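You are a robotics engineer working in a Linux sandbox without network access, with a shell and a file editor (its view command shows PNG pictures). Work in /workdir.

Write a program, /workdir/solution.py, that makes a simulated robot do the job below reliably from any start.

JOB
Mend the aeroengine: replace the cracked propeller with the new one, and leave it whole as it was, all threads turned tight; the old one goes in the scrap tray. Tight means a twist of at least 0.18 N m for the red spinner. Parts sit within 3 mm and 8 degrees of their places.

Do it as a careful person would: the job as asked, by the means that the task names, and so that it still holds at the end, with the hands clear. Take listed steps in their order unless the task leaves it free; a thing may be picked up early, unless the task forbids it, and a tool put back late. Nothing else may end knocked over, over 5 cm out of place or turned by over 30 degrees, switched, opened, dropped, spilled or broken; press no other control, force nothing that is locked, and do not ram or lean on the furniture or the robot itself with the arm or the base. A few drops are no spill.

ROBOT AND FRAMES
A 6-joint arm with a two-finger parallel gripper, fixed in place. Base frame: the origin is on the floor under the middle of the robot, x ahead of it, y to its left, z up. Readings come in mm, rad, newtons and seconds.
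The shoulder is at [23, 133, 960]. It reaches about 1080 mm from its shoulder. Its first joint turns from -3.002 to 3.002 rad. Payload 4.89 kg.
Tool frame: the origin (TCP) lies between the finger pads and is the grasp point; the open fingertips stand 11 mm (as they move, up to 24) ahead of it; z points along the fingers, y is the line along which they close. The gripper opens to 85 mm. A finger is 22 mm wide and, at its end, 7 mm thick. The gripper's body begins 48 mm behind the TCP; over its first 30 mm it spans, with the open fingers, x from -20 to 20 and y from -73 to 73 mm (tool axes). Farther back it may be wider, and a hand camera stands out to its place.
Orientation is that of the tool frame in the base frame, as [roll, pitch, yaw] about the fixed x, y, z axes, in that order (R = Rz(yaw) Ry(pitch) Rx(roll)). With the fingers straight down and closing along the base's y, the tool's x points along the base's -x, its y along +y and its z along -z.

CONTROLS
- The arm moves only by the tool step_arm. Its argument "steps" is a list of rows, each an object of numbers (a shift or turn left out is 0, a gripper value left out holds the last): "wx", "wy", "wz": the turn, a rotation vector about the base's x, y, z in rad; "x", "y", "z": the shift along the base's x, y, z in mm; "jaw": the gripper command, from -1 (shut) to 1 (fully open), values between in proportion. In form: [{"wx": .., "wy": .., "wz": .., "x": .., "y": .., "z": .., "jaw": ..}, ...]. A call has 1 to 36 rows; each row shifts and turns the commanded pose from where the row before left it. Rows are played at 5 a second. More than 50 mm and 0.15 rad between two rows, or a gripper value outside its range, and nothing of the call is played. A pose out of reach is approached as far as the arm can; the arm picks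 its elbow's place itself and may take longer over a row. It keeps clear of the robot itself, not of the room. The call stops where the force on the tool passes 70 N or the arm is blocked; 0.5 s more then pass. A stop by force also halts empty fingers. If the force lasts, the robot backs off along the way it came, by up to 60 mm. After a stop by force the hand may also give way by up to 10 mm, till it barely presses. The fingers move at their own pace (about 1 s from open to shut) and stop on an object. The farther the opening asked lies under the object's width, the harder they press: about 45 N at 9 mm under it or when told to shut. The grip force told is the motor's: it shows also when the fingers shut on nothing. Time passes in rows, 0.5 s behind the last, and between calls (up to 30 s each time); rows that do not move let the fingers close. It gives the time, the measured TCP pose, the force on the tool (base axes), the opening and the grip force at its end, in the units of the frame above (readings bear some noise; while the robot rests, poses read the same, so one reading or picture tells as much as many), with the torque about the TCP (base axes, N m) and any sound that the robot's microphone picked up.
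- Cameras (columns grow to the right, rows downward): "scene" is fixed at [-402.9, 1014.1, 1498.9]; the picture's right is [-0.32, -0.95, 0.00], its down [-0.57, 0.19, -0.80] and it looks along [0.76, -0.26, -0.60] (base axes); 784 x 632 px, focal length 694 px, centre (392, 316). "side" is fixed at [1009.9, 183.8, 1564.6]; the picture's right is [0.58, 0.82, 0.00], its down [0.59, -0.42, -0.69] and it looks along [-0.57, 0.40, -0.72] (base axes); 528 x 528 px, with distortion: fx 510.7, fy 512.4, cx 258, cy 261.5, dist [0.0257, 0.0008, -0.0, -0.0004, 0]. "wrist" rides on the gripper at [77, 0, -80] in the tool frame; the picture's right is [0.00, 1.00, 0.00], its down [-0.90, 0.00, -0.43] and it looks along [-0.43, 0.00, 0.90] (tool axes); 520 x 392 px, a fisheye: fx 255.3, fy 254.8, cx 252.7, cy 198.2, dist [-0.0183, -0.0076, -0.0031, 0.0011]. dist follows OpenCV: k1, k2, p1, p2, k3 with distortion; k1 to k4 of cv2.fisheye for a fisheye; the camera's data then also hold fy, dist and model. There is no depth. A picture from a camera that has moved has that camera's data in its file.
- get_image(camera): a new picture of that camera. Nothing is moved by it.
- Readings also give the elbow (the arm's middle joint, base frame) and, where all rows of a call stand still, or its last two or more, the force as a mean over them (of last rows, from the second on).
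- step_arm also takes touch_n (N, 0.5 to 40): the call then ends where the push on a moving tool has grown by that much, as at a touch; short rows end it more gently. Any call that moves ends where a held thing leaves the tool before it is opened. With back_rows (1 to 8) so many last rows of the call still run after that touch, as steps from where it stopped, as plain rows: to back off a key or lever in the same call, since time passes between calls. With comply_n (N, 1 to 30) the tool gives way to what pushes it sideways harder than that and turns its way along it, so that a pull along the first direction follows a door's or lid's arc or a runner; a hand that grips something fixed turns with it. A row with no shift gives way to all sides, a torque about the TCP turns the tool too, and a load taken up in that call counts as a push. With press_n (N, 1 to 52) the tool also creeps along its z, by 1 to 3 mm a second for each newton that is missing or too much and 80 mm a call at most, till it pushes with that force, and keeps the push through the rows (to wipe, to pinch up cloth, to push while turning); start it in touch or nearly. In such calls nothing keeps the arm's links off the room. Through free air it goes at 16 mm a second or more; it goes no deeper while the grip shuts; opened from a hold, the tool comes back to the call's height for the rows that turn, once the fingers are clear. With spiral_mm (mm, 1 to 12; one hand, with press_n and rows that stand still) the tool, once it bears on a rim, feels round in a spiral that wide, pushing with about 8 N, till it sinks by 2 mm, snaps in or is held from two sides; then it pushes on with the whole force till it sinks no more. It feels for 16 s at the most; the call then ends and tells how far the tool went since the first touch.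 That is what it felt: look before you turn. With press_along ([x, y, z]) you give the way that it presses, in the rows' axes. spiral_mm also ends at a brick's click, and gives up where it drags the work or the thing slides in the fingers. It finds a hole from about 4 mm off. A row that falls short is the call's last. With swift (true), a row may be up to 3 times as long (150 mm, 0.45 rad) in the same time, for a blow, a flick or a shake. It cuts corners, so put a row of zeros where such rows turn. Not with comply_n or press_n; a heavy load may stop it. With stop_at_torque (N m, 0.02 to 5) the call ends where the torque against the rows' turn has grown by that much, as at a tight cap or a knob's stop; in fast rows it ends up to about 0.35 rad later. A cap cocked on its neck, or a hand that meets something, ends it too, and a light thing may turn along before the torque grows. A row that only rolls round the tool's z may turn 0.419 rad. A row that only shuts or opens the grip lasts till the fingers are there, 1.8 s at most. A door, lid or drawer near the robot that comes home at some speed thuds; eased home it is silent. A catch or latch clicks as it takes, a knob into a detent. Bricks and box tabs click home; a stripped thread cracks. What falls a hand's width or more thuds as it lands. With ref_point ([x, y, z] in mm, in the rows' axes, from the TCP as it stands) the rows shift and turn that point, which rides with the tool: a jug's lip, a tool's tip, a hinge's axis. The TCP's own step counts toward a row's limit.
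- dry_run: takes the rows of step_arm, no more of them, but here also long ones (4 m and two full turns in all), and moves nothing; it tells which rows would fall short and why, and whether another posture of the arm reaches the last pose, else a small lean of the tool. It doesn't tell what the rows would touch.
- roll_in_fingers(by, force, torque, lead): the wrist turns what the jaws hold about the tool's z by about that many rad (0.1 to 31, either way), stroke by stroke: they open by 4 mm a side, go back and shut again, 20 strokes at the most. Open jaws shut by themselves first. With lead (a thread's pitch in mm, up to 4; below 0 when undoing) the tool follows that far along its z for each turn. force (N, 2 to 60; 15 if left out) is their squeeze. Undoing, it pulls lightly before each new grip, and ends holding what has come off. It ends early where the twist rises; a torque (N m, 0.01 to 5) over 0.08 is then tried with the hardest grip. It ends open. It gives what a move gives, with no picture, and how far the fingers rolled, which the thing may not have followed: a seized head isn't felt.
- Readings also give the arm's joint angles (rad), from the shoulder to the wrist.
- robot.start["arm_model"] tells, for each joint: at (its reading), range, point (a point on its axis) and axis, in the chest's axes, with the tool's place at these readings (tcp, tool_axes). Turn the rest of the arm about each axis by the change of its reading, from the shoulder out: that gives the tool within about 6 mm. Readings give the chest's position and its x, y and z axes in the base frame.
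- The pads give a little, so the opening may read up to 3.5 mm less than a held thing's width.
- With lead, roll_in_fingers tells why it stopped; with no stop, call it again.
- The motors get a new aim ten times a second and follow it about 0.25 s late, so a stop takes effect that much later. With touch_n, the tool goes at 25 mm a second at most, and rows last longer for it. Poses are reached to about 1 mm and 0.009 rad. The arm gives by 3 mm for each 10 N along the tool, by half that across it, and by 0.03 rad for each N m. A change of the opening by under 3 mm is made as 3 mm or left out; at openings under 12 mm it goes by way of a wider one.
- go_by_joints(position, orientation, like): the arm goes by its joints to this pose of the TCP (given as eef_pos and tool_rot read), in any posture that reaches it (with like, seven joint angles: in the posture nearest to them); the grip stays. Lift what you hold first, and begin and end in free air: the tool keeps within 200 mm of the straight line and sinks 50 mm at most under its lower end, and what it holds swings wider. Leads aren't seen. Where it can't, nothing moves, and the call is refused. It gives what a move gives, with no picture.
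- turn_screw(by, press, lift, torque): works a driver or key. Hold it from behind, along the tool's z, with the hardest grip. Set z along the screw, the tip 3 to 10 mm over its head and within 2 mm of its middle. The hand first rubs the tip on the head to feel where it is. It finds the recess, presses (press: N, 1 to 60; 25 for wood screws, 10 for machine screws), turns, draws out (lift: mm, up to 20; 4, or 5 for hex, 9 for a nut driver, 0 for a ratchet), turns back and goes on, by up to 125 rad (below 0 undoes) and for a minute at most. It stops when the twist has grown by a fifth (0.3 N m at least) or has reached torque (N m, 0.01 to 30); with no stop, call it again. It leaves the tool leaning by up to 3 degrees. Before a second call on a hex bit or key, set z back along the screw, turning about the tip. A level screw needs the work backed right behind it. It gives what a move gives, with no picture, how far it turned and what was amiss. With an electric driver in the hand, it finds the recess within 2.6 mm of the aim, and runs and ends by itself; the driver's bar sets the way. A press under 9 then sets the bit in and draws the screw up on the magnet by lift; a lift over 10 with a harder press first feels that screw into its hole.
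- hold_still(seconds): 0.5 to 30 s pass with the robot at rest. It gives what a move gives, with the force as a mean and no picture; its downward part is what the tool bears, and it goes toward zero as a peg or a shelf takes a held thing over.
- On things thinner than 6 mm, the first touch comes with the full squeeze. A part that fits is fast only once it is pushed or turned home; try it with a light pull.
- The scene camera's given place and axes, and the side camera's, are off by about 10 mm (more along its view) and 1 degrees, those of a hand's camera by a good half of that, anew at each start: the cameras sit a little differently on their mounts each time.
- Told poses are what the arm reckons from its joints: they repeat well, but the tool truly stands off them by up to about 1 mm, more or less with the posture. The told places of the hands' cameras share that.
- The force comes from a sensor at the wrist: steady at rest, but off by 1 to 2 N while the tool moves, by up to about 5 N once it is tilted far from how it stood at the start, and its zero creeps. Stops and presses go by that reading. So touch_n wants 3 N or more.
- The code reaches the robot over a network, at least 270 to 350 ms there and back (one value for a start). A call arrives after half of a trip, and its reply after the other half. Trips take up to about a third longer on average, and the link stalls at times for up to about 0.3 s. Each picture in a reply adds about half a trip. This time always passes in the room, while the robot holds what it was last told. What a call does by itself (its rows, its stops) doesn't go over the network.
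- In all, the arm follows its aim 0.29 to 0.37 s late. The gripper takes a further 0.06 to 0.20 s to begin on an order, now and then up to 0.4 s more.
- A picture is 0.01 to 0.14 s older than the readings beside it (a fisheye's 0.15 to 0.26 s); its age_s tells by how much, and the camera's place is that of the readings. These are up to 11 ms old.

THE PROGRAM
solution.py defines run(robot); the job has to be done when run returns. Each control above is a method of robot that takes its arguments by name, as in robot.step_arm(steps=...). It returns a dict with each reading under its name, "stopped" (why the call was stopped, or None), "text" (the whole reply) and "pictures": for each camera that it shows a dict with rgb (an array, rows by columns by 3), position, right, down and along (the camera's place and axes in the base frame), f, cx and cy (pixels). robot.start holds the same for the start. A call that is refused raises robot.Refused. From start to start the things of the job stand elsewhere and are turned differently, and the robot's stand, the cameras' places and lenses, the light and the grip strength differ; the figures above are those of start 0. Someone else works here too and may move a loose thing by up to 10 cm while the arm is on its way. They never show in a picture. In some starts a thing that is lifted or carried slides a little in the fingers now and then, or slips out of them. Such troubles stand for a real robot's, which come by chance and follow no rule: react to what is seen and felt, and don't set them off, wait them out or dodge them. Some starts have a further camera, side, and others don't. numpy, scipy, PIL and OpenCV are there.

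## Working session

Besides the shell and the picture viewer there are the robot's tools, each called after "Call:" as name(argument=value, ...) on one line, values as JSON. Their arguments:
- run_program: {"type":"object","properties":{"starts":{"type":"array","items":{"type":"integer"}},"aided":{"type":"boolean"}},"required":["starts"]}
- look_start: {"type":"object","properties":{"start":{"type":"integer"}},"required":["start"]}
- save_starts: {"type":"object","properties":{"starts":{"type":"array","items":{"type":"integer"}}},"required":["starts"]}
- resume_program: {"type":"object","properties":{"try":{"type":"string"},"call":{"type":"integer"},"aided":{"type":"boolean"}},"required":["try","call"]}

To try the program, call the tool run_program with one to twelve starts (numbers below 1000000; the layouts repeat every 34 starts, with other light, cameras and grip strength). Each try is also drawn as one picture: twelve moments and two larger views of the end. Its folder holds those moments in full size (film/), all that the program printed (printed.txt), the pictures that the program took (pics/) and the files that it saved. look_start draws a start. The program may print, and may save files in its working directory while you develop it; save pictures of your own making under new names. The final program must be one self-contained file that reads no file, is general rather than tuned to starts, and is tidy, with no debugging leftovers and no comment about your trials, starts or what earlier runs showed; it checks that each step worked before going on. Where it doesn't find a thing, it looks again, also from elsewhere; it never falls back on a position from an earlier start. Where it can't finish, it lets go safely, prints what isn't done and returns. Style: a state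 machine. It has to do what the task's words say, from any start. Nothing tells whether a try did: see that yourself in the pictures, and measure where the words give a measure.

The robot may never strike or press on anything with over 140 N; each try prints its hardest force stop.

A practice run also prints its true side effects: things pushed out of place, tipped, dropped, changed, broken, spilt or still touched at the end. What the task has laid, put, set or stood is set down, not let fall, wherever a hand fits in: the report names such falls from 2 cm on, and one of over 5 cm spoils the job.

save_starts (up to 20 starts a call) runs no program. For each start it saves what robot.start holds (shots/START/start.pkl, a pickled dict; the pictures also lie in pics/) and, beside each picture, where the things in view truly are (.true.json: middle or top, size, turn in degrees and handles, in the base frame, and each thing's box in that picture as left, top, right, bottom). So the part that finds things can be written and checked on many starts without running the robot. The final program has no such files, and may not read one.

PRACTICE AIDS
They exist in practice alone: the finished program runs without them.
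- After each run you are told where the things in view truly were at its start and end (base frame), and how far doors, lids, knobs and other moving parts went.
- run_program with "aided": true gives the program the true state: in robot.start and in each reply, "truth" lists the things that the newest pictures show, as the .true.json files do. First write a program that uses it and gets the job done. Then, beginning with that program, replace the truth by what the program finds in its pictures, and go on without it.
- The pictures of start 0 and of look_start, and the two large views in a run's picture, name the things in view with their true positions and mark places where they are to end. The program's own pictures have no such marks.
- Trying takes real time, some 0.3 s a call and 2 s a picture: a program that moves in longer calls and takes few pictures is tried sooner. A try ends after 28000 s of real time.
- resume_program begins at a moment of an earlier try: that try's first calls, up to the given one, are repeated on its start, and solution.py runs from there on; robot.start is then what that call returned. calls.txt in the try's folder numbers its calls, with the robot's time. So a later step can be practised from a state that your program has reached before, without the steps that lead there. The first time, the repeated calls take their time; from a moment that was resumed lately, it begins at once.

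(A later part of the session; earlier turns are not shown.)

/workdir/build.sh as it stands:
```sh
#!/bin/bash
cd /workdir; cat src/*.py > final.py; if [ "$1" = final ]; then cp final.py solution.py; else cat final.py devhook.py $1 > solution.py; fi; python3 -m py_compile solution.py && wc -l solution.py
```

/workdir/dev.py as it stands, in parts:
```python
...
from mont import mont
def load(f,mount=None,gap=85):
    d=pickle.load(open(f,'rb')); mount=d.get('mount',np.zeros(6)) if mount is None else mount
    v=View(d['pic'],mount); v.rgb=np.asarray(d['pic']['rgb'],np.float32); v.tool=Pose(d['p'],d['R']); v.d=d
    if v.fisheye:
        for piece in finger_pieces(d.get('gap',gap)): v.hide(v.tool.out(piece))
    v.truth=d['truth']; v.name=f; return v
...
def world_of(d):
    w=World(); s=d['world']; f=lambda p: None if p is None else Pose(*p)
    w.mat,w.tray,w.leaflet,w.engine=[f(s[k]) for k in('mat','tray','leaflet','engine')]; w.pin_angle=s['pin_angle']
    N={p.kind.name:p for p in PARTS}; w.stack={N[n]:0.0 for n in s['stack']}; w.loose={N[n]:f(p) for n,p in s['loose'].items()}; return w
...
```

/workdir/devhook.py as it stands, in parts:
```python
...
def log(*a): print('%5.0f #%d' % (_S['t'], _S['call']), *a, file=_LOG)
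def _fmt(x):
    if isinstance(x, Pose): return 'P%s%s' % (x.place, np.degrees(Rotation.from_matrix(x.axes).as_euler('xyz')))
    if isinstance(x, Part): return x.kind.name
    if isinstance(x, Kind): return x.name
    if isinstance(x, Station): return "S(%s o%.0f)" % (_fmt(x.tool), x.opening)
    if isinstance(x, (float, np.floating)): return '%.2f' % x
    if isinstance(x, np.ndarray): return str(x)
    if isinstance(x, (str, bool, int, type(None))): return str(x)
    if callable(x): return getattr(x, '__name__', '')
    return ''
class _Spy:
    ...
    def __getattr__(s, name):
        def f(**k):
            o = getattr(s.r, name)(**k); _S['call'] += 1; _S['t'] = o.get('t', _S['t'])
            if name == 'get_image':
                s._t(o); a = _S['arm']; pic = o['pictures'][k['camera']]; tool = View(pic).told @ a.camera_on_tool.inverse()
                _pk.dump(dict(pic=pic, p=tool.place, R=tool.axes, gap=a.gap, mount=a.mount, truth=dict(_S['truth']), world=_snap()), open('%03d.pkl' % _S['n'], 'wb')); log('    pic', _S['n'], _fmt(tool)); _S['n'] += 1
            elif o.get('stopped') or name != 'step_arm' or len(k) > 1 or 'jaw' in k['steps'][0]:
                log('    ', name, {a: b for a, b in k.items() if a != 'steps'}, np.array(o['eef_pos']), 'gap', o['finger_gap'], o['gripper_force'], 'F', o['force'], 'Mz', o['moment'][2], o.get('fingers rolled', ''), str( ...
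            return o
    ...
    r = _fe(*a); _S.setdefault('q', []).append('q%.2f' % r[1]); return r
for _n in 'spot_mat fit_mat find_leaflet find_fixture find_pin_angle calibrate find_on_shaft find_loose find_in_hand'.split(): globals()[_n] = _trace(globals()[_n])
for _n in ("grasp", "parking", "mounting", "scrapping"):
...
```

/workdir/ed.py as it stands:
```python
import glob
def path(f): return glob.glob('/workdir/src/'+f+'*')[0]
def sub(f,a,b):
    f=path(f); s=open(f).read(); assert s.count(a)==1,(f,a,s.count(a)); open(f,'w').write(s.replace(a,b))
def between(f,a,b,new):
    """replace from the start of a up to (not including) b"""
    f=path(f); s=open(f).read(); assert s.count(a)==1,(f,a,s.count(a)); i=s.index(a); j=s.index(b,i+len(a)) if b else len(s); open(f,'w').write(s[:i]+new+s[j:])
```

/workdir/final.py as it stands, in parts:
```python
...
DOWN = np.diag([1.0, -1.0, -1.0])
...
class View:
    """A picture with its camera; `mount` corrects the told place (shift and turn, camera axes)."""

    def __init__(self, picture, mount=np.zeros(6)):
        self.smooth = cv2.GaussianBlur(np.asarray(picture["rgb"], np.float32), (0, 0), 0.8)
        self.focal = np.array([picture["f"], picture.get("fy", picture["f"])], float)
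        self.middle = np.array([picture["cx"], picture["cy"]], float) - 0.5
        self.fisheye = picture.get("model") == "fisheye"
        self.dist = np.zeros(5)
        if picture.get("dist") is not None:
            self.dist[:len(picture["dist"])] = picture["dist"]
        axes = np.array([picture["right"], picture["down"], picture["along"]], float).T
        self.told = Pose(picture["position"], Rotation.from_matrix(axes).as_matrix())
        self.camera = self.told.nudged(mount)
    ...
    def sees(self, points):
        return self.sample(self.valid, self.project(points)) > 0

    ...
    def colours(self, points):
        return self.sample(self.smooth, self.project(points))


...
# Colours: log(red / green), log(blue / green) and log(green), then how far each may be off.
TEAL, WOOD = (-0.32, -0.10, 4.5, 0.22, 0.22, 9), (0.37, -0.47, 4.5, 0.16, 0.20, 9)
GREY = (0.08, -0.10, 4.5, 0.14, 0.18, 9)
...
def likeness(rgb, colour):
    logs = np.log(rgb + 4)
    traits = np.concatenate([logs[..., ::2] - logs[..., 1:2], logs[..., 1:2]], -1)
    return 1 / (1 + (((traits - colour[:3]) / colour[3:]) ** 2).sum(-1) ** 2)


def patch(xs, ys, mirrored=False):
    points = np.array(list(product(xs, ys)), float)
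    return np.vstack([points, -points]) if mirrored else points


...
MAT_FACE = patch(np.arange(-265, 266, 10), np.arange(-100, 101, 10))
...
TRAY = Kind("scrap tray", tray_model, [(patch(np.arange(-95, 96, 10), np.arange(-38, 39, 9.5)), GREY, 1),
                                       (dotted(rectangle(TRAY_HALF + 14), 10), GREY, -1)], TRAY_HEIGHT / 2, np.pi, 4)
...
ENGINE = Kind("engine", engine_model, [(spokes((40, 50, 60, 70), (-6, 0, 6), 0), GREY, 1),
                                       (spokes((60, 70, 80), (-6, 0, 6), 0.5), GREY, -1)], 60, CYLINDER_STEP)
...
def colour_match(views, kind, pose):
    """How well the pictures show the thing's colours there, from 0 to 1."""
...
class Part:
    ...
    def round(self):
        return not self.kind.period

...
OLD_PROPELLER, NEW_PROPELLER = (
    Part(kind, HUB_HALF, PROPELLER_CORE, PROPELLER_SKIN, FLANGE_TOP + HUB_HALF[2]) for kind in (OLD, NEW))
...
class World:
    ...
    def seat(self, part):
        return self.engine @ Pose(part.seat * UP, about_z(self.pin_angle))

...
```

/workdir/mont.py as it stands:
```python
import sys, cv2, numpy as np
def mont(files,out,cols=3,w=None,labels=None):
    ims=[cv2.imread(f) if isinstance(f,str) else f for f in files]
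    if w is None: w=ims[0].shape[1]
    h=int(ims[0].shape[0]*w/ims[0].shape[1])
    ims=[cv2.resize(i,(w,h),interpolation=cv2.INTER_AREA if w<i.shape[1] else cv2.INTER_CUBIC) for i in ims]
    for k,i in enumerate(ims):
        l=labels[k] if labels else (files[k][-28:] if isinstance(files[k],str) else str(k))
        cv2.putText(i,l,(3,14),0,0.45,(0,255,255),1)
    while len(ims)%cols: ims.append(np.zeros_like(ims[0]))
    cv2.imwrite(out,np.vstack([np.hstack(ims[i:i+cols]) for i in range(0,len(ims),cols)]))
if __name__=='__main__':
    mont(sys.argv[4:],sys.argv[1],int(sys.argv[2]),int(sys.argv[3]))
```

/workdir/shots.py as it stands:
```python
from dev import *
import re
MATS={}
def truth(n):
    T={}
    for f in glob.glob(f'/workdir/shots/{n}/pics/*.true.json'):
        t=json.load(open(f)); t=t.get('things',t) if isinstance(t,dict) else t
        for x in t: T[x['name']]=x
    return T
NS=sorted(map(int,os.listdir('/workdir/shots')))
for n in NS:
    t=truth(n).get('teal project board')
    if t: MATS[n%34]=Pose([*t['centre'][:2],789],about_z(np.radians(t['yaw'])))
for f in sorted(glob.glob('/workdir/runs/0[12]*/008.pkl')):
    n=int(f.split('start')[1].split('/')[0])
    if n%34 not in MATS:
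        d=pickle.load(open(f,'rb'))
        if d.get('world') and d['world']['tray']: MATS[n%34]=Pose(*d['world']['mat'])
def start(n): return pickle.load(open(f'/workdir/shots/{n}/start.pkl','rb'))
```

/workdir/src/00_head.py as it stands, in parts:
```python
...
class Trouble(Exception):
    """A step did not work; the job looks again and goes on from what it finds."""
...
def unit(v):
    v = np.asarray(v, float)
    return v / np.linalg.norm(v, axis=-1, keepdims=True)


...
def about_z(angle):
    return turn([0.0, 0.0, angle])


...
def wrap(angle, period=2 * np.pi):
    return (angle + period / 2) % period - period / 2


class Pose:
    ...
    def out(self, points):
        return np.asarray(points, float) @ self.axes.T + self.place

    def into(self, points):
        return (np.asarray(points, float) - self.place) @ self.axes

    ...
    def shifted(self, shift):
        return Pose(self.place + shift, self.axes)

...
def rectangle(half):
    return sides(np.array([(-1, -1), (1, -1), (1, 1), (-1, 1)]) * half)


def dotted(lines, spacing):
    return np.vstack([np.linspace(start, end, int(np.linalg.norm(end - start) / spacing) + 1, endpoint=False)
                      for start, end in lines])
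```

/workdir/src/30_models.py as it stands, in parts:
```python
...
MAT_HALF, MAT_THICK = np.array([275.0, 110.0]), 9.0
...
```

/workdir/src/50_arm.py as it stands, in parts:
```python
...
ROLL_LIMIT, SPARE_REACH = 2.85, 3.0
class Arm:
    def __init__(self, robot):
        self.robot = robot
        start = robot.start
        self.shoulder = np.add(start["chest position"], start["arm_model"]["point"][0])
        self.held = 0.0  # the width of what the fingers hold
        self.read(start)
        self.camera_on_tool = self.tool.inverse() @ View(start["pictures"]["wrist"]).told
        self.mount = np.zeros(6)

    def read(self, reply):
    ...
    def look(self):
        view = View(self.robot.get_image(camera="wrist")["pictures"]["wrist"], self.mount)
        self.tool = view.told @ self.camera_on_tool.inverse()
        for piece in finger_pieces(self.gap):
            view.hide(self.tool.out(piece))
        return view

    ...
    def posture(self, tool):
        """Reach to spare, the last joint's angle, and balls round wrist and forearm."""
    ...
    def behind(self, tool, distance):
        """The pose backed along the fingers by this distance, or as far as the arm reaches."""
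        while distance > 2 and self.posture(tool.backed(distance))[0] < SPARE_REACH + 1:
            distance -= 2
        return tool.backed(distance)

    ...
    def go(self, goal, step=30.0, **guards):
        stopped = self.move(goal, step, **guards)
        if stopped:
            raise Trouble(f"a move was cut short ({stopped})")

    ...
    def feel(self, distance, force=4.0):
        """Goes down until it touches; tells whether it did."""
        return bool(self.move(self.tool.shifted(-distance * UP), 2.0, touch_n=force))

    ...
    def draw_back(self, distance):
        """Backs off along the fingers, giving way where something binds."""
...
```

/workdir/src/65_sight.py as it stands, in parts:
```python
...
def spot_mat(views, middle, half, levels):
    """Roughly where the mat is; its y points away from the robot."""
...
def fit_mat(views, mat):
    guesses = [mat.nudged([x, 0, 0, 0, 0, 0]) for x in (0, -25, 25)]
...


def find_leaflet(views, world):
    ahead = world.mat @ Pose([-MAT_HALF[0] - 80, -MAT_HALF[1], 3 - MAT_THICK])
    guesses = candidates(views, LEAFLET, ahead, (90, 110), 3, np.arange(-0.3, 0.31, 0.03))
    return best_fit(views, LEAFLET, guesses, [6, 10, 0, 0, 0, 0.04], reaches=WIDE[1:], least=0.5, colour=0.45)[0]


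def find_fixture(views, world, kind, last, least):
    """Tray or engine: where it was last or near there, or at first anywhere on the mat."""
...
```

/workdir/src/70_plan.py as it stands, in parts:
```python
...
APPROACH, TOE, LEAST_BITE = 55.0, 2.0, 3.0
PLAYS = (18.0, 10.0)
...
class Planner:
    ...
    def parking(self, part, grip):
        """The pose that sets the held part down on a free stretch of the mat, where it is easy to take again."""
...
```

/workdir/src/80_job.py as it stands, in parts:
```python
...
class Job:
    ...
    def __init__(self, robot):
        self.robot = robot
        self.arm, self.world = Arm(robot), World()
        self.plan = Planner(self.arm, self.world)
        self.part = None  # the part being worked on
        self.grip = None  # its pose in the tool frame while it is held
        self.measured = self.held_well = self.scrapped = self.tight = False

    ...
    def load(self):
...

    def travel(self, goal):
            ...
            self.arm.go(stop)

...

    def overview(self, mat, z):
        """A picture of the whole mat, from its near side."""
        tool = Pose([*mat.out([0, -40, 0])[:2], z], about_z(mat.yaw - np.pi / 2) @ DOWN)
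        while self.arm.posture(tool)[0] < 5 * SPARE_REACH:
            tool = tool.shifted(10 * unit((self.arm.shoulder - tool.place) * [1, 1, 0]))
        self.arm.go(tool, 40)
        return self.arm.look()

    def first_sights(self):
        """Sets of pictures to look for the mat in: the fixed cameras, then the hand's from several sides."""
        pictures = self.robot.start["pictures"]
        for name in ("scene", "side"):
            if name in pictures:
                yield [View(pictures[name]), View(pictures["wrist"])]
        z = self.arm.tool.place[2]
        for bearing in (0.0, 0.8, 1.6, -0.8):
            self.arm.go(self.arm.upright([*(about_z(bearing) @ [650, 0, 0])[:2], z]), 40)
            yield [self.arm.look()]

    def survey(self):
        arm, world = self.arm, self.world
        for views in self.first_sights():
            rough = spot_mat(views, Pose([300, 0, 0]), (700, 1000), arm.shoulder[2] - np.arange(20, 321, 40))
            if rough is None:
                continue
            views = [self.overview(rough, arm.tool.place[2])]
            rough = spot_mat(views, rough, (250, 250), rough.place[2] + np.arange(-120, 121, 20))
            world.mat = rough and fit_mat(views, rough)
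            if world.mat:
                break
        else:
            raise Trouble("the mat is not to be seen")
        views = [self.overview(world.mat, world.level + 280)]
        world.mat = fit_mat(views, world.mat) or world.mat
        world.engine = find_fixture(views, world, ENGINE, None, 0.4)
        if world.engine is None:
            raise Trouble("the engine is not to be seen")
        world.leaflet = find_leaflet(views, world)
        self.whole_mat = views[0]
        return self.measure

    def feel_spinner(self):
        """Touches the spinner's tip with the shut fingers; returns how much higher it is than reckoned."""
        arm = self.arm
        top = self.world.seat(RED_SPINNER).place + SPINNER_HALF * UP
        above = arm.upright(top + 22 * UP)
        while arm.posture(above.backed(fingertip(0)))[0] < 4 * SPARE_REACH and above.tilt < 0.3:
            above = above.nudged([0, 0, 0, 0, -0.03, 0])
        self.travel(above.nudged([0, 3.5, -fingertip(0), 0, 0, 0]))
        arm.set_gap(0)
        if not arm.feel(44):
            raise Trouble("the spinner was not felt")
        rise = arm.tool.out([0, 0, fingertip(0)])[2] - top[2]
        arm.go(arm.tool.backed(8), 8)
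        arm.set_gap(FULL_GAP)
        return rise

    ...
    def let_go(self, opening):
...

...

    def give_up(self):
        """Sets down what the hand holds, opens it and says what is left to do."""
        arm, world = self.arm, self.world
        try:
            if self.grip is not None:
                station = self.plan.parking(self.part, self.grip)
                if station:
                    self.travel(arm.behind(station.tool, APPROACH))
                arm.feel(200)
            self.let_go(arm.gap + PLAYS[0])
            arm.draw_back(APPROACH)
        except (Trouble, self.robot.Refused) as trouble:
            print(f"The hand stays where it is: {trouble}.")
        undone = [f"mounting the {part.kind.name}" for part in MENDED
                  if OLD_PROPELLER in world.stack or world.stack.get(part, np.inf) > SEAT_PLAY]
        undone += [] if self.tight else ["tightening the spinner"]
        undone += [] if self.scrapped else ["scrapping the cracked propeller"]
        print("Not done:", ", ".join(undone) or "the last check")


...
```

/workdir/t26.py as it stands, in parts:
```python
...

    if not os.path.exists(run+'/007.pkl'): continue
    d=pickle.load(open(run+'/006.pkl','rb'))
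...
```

```bash
cd /workdir && cat > t32.py <<'EOF'
from shots import *
rows=[]
def ch(v,P):
    P=P[v.sees(P)]
    if len(P)<5: return np.full(3,np.nan)
    l=np.log(v.colours(P)+4); return np.median(np.column_stack([l[:,0]-l[:,1],l[:,2]-l[:,1],l[:,1]]),0)
seen=set()
for d in sorted(glob.glob('runs/01[6-9]*')+glob.glob('runs/02*')):
    n=int(d.split('start')[1])
    if n in seen or not os.path.exists(d+'/007.pkl'): continue
    w=pickle.load(open(d+'/007.pkl','rb'))
    if not w.get('world') or w['world']['tray'] is None: continue
    seen.add(n); W=world_of(w); v=load(d+'/001.pkl',w['mount'])
    z=lambda p,h:np.column_stack([p,np.full(len(p),h)])
    r=[n]+list(ch(v,W.mat.out(z(MAT_FACE,0))))+list(ch(v,W.mat.out(z(dotted(rectangle(MAT_HALF+25),5),-9)))[:2])+list(ch(v,W.engine.out(z(ENGINE.pattern[0][0],60))))+list(ch(v,W.tray.out(z(TRAY.pattern[0][0],12))))+list(ch(v,W.seat(OLD_PROPELLER).out(z(patch(np.arange(25,60,3),(-3,0,3),True),1))))
    rows.append(r)
a=np.array(rows); a=a[np.argsort(a[:,1])]; print('n, mat3, wood2, engine3, tray3, old3'); print(a)
print(np.corrcoef(a[:,1:].T).round(1)[:2]); print(np.median(a,0)); print(a.std(0))
EOF
python3 t32.py
```

```text
n, mat3, wood2, engine3, tray3, old3
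[[49.   -0.47 -0.03  4.7   0.3  -0.42  0.   -0.03  4.04  0.01 -0.06  4.62  0.31 -0.28  4.1 ]
 [44.   -0.46 -0.05  4.46  0.33 -0.44  0.03 -0.05  3.92  0.02 -0.06  4.43  0.34 -0.3   3.83]
 [54.   -0.46 -0.04  4.58  0.33 -0.44  0.02 -0.04  3.97  0.02 -0.07  4.54  0.33 -0.29  3.94]
 [56.   -0.45 -0.04  4.61  0.27 -0.33  0.02 -0.02  4.08  0.02 -0.04  4.62  0.33 -0.26  4.07]
 [50.   -0.45 -0.08  4.56  0.33 -0.46  0.02 -0.07  4.11  0.02 -0.09  4.6   0.33 -0.32  4.03]
 [ 8.   -0.45 -0.03  4.73  0.33 -0.42  0.03 -0.03  4.19  0.02 -0.04  4.8   0.32 -0.25  4.15]
 [39.   -0.44 -0.09  4.46  0.36 -0.48  0.04 -0.06  4.09  0.04 -0.09  4.54  0.36 -0.3   4.07]
 [19.   -0.43 -0.09  4.43  0.38 -0.5   0.06 -0.07  4.    0.06 -0.1   4.44  0.38 -0.31  3.96]
 [37.   -0.43 -0.04  4.47  0.36 -0.43  0.07 -0.04  3.9   0.05 -0.05  4.35  0.36 -0.27  3.88]
 [ 4.   -0.43 -0.06  4.59  0.35 -0.43  0.06 -0.06  4.06  0.05 -0.09  4.55  0.37 -0.31  3.96]
 [26.   -0.42 -0.07  4.64  0.37 -0.48  0.05 -0.06  4.15  0.05 -0.08  4.69  0.36 -0.31  4.09]
 [45.   -0.42 -0.04  4.76  0.37 -0.44  0.08 -0.04  4.16  0.07 -0.08  4.66  0.38 -0.29  4.16]
 [30.   -0.42 -0.09  4.42  0.39 -0.52  0.06 -0.08  4.09  0.07 -0.11  4.45  0.39 -0.35  3.98]
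 [47.   -0.41 -0.06  4.49  0.37 -0.47  0.06 -0.05  4.1   0.05 -0.07  4.52  0.36 -0.28  4.1 ]
 [48.   -0.41 -0.1   4.85  0.36 -0.49  0.06 -0.1   4.18  0.06 -0.13  4.84  0.37 -0.34  4.18]
 [40.   -0.4  -0.08  4.67  0.38 -0.47  0.05 -0.05  4.2   0.06 -0.08  4.75  0.37 -0.3   4.15]
 [ 2.   -0.4  -0.05  4.67  0.38 -0.46  0.08 -0.05  4.06  0.08 -0.08  4.68  0.39 -0.26  3.97]
 [28.   -0.4  -0.08  4.61  0.39 -0.49  0.07 -0.06  4.11  0.08 -0.1   4.67  0.4  -0.31  4.09]
 [32.   -0.39 -0.08  4.42  0.4  -0.49  0.09 -0.07  3.88  0.09 -0.1   4.5   0.4  -0.32  3.83]
 [23.   -0.39 -0.1   4.43  0.4  -0.51  0.08 -0.09  4.04  0.08 -0.12  4.47  0.4  -0.34  3.94]
 [34.   -0.39 -0.1   4.5   0.4  -0.51  0.08 -0.08  4.02  0.08 -0.11  4.54  0.39 -0.34  3.92]
 [46.   -0.39 -0.09  4.56  0.39 -0.48  0.07 -0.07  4.14  0.07 -0.09  4.59  0.39 -0.31  4.09]
 [58.   -0.39 -0.05  4.65  0.36 -0.38  0.09 -0.04  4.1   0.09 -0.07  4.6   0.4  -0.29  4.09]
 [59.   -0.38 -0.09  4.44  0.39 -0.48  0.07 -0.07  4.07  0.07 -0.1   4.47  0.38 -0.31  3.89]
 [ 3.   -0.38 -0.11  4.56  0.41 -0.51  0.11 -0.12  4.03  0.1  -0.14  4.45  0.41 -0.36  3.99]
 [11.   -0.38 -0.07  4.62  0.41 -0.49  0.12 -0.09  4.03  0.12 -0.13  4.56  0.43 -0.35  4.04]
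 [31.   -0.38 -0.12  4.54  0.42 -0.54  0.1  -0.12  3.95  0.1  -0.14  4.63  0.42 -0.38  3.94]
 [43.   -0.37 -0.11  4.71  0.4  -0.48  0.1  -0.09  4.22  0.1  -0.11  4.78  0.4  -0.31  4.22]
 [55.   -0.36 -0.08  4.66  0.38 -0.43  0.08 -0.05  4.16  0.09 -0.09  4.68  0.4  -0.3   4.18]
 [35.   -0.35 -0.08  4.71  0.42 -0.48  0.12 -0.09  4.19  0.11 -0.09  4.67  0.42 -0.33  4.12]
 [41.   -0.35 -0.1   4.62  0.42 -0.5   0.1  -0.08  4.23  0.1  -0.1   4.7   0.42 -0.32  4.13]
 [61.   -0.34 -0.13  4.43  0.45 -0.53  0.15 -0.14  3.94  0.14 -0.15  4.37  0.45 -0.39  3.9 ]]
[[ 1.  -0.7 -0.   0.9 -0.5  0.9 -0.7  0.2  0.9 -0.7  0.   0.9 -0.6  0.1]
 [-0.7  1.   0.3 -0.8  0.8 -0.6  0.9 -0.  -0.7  0.9  0.1 -0.7  0.9  0.1]]
[39.5  -0.4  -0.08  4.58  0.38 -0.48  0.07 -0.07  4.09  0.07 -0.09  4.6   0.38 -0.31  4.05]
[16.84  0.03  0.03  0.11  0.04  0.04  0.03  0.03  0.09  0.03  0.03  0.12  0.03  0.03  0.11]
```

```bash
cd /workdir && cat > e1.py <<'EOF'
from ed import *
sub('10','''    """A picture with its camera; `mount` corrects the told place (shift and turn, camera axes)."""

    def __init__(self, picture, mount=np.zeros(6)):
        self.smooth = cv2.GaussianBlur(np.asarray(picture["rgb"], np.float32), (0, 0), 0.8)
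''','''    """A picture with its camera; `mount` corrects the told place (shift and turn), `gains` the colour cast."""

    def __init__(self, picture, mount=np.zeros(6), gains=1.0):
        self.smooth = cv2.GaussianBlur(np.float32(picture["rgb"]) * np.float32(gains), (0, 0), 0.8)
''')
sub('40','TEAL, WOOD = (-0.32, -0.10, 4.5, 0.22, 0.22, 9)','TEAL, WOOD = (-0.44, -0.07, 4.6, 0.26, 0.32, 9)')
sub('50','''        self.mount = np.zeros(6)
''','''        self.mount, self.gains = np.zeros(6), np.ones(3)
''')
sub('50','["wrist"], self.mount)','["wrist"], self.mount, self.gains)')
sub('65','''def find_leaflet(''','''def white_balance(views, mat):
    """The gains that give the mat its proper colour in these pictures."""
    face = mat.out(np.column_stack([MAT_FACE, np.zeros(len(MAT_FACE))]))
    colours = np.vstack([view.colours(face[view.sees(face)]) for view in views])
    proper = np.exp(TEAL[2] + np.array([TEAL[0], 0, TEAL[1]])) - 4
    return proper / np.median(colours[likeness(colours, TEAL) > 0.3], 0)


def find_leaflet(''')
between('80','    def overview(','    def first_sights','''    def overview(self, mat, along, z):
        """A picture of the mat from its near side."""
        tool = Pose([*mat.out([along, -40, 0])[:2], z], about_z(mat.yaw - np.pi / 2) @ DOWN)
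        while self.arm.posture(tool)[0] < 5 * SPARE_REACH:
            tool = tool.shifted(10 * unit((self.arm.shoulder - tool.place) * [1, 1, 0]))
        self.arm.go(tool, 40)
        return self.arm.look()

''')
between('80','    def survey(','    def feel_spinner','''    def survey(self):
        """Finds the mat from high up, where two pictures tell its level, then the engine on it."""
        arm, world = self.arm, self.world
        for views in self.first_sights():
            rough = spot_mat(views, Pose([300, 0, 0]), (700, 1000), arm.shoulder[2] - np.arange(20, 321, 40))
            if rough is None:
                continue
            views = [self.overview(rough, along, self.start_height) for along in (-120, 120)]
            rough = spot_mat(views, rough, (250, 250), rough.place[2] + np.arange(-120, 121, 20))
            world.mat = rough and fit_mat(views, rough)
            if world.mat:
                break
        else:
            raise Trouble("the mat is not to be seen")
        arm.gains *= white_balance(views, world.mat)
        self.whole_mat = self.overview(world.mat, 0, world.level + 280)
        world.engine = find_fixture([self.whole_mat], world, ENGINE, None, 0.4)
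        if world.engine is None:
            raise Trouble("the engine is not to be seen")
        world.leaflet = find_leaflet([self.whole_mat], world)
        return self.measure

''')
sub('80','''        z = self.arm.tool.place[2]
        for bearing''','''        for bearing''')
sub('80','[650, 0, 0])[:2], z]), 40)','[650, 0, 0])[:2], self.start_height]), 40)')
sub('80','''        self.part = None  # the part being worked on
''','''        self.start_height = self.arm.tool.place[2]
        self.whole_mat = None  # a picture of it
        self.part = None  # the part being worked on
''')
EOF
python3 e1.py
python3 - <<'EOF'
s=open('/workdir/devhook.py').read()
s=s.replace("mount=a.mount, truth","mount=a.mount, gains=a.gains.copy(), truth").replace("'spot_mat fit_mat find_leaflet","'white_balance spot_mat fit_mat find_leaflet")
s=s.replace("if isinstance(x, np.ndarray): return str(x)","if isinstance(x, np.ndarray): return str(x) if len(x) != 3 else str(x.round(2).tolist())")
open('/workdir/devhook.py','w').write(s)
s=open('/workdir/dev.py').read()
s=s.replace("v=View(d['pic'],mount);","v=View(d['pic'],mount,d.get('gains',1.0) if gains is None else gains);").replace("def load(f,mount=None,gap=85):","def load(f,mount=None,gap=85,gains=None):")
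open('/workdir/dev.py','w').write(s)
EOF
cat > t33.py <<'EOF'
from shots import *
G=[];seen=set()
for d in sorted(glob.glob('runs/01[6-9]*')+glob.glob('runs/02*')):
    n=int(d.split('start')[1])
    if n in seen or n==63 or not os.path.exists(d+'/001.pkl'): continue
    seen.add(n); v=load(d+'/001.pkl'); W=world_of(v.d)
    g=white_balance([v],W.mat); G.append(g)
    if n==52:
        v=load(d+'/001.pkl',gains=g); e=find_fixture([v],W,ENGINE,None,0.4); print(g,e.place,colour_match([v],ENGINE,e))
print(np.percentile(G,[0,10,50,90,100],axis=0))
# first sights
E=[]
for n in NS:
    if n%34 not in MATS: continue
    s=start(n); p=s['pictures']
    r=spot_mat([View(p['scene']),View(p['wrist'])], Pose([300, 0, 0]), (700, 1000), 960 - np.arange(20, 321, 40))
    E.append([n,*(MATS[n%34].into(r.place)),np.degrees(wrap(r.yaw-MATS[n%34].yaw))] if r else [n]+[999]*4)
E=np.array(E); print(np.percentile(E[:,1:],[0,5,50,95,100],axis=0))
EOF
time python3 t33.py
```

```text
[0.92 0.86 0.81] [590.26 536.85 796.39] 0.7012581183619718
[[0.75 0.74 0.72]
 [0.84 0.83 0.81]
 [0.96 0.97 0.98]
 [1.14 1.13 1.16]
 [1.18 1.19 1.21]]
[[-54.48 -60.32 -89.24  -4.79]
 [-40.8  -36.46 -49.34  -2.02]
 [ -4.06   7.07  -9.14  -0.09]
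 [ 12.45  39.74  30.88   1.9 ]
 [ 83.36  64.94  31.     3.57]]
real	3m9.998s
user	3m8.466s
sys	0m0.522s
```

```bash
cd /workdir && cat > e2.py <<'EOF'
from ed import *
sub('40','(-0.44, -0.07, 4.6, 0.26, 0.32, 9)','(-0.43, -0.08, 4.63, 0.26, 0.32, 9)')
between('80','    def give_up(','        undone = [f"mounting','''    def seek_free_place(self):
        station = self.plan.parking(self.part, self.grip)
        if station:
            self.travel(self.arm.behind(station.tool, APPROACH))

    def give_up(self):
        """Sets down what the hand holds, opens it and says what is left to do."""
        arm, world = self.arm, self.world
        steps = [self.seek_free_place, lambda: arm.feel(200)] if self.grip else []
        for step in steps + [lambda: self.let_go(arm.gap + PLAYS[1]), lambda: arm.draw_back(APPROACH)]:
            try:
                step()
            except (Trouble, self.robot.Refused) as trouble:
                print(f"Trouble in letting go: {trouble}.")
''')
EOF
python3 e2.py && ./build.sh
```

```text
1559 solution.py
```

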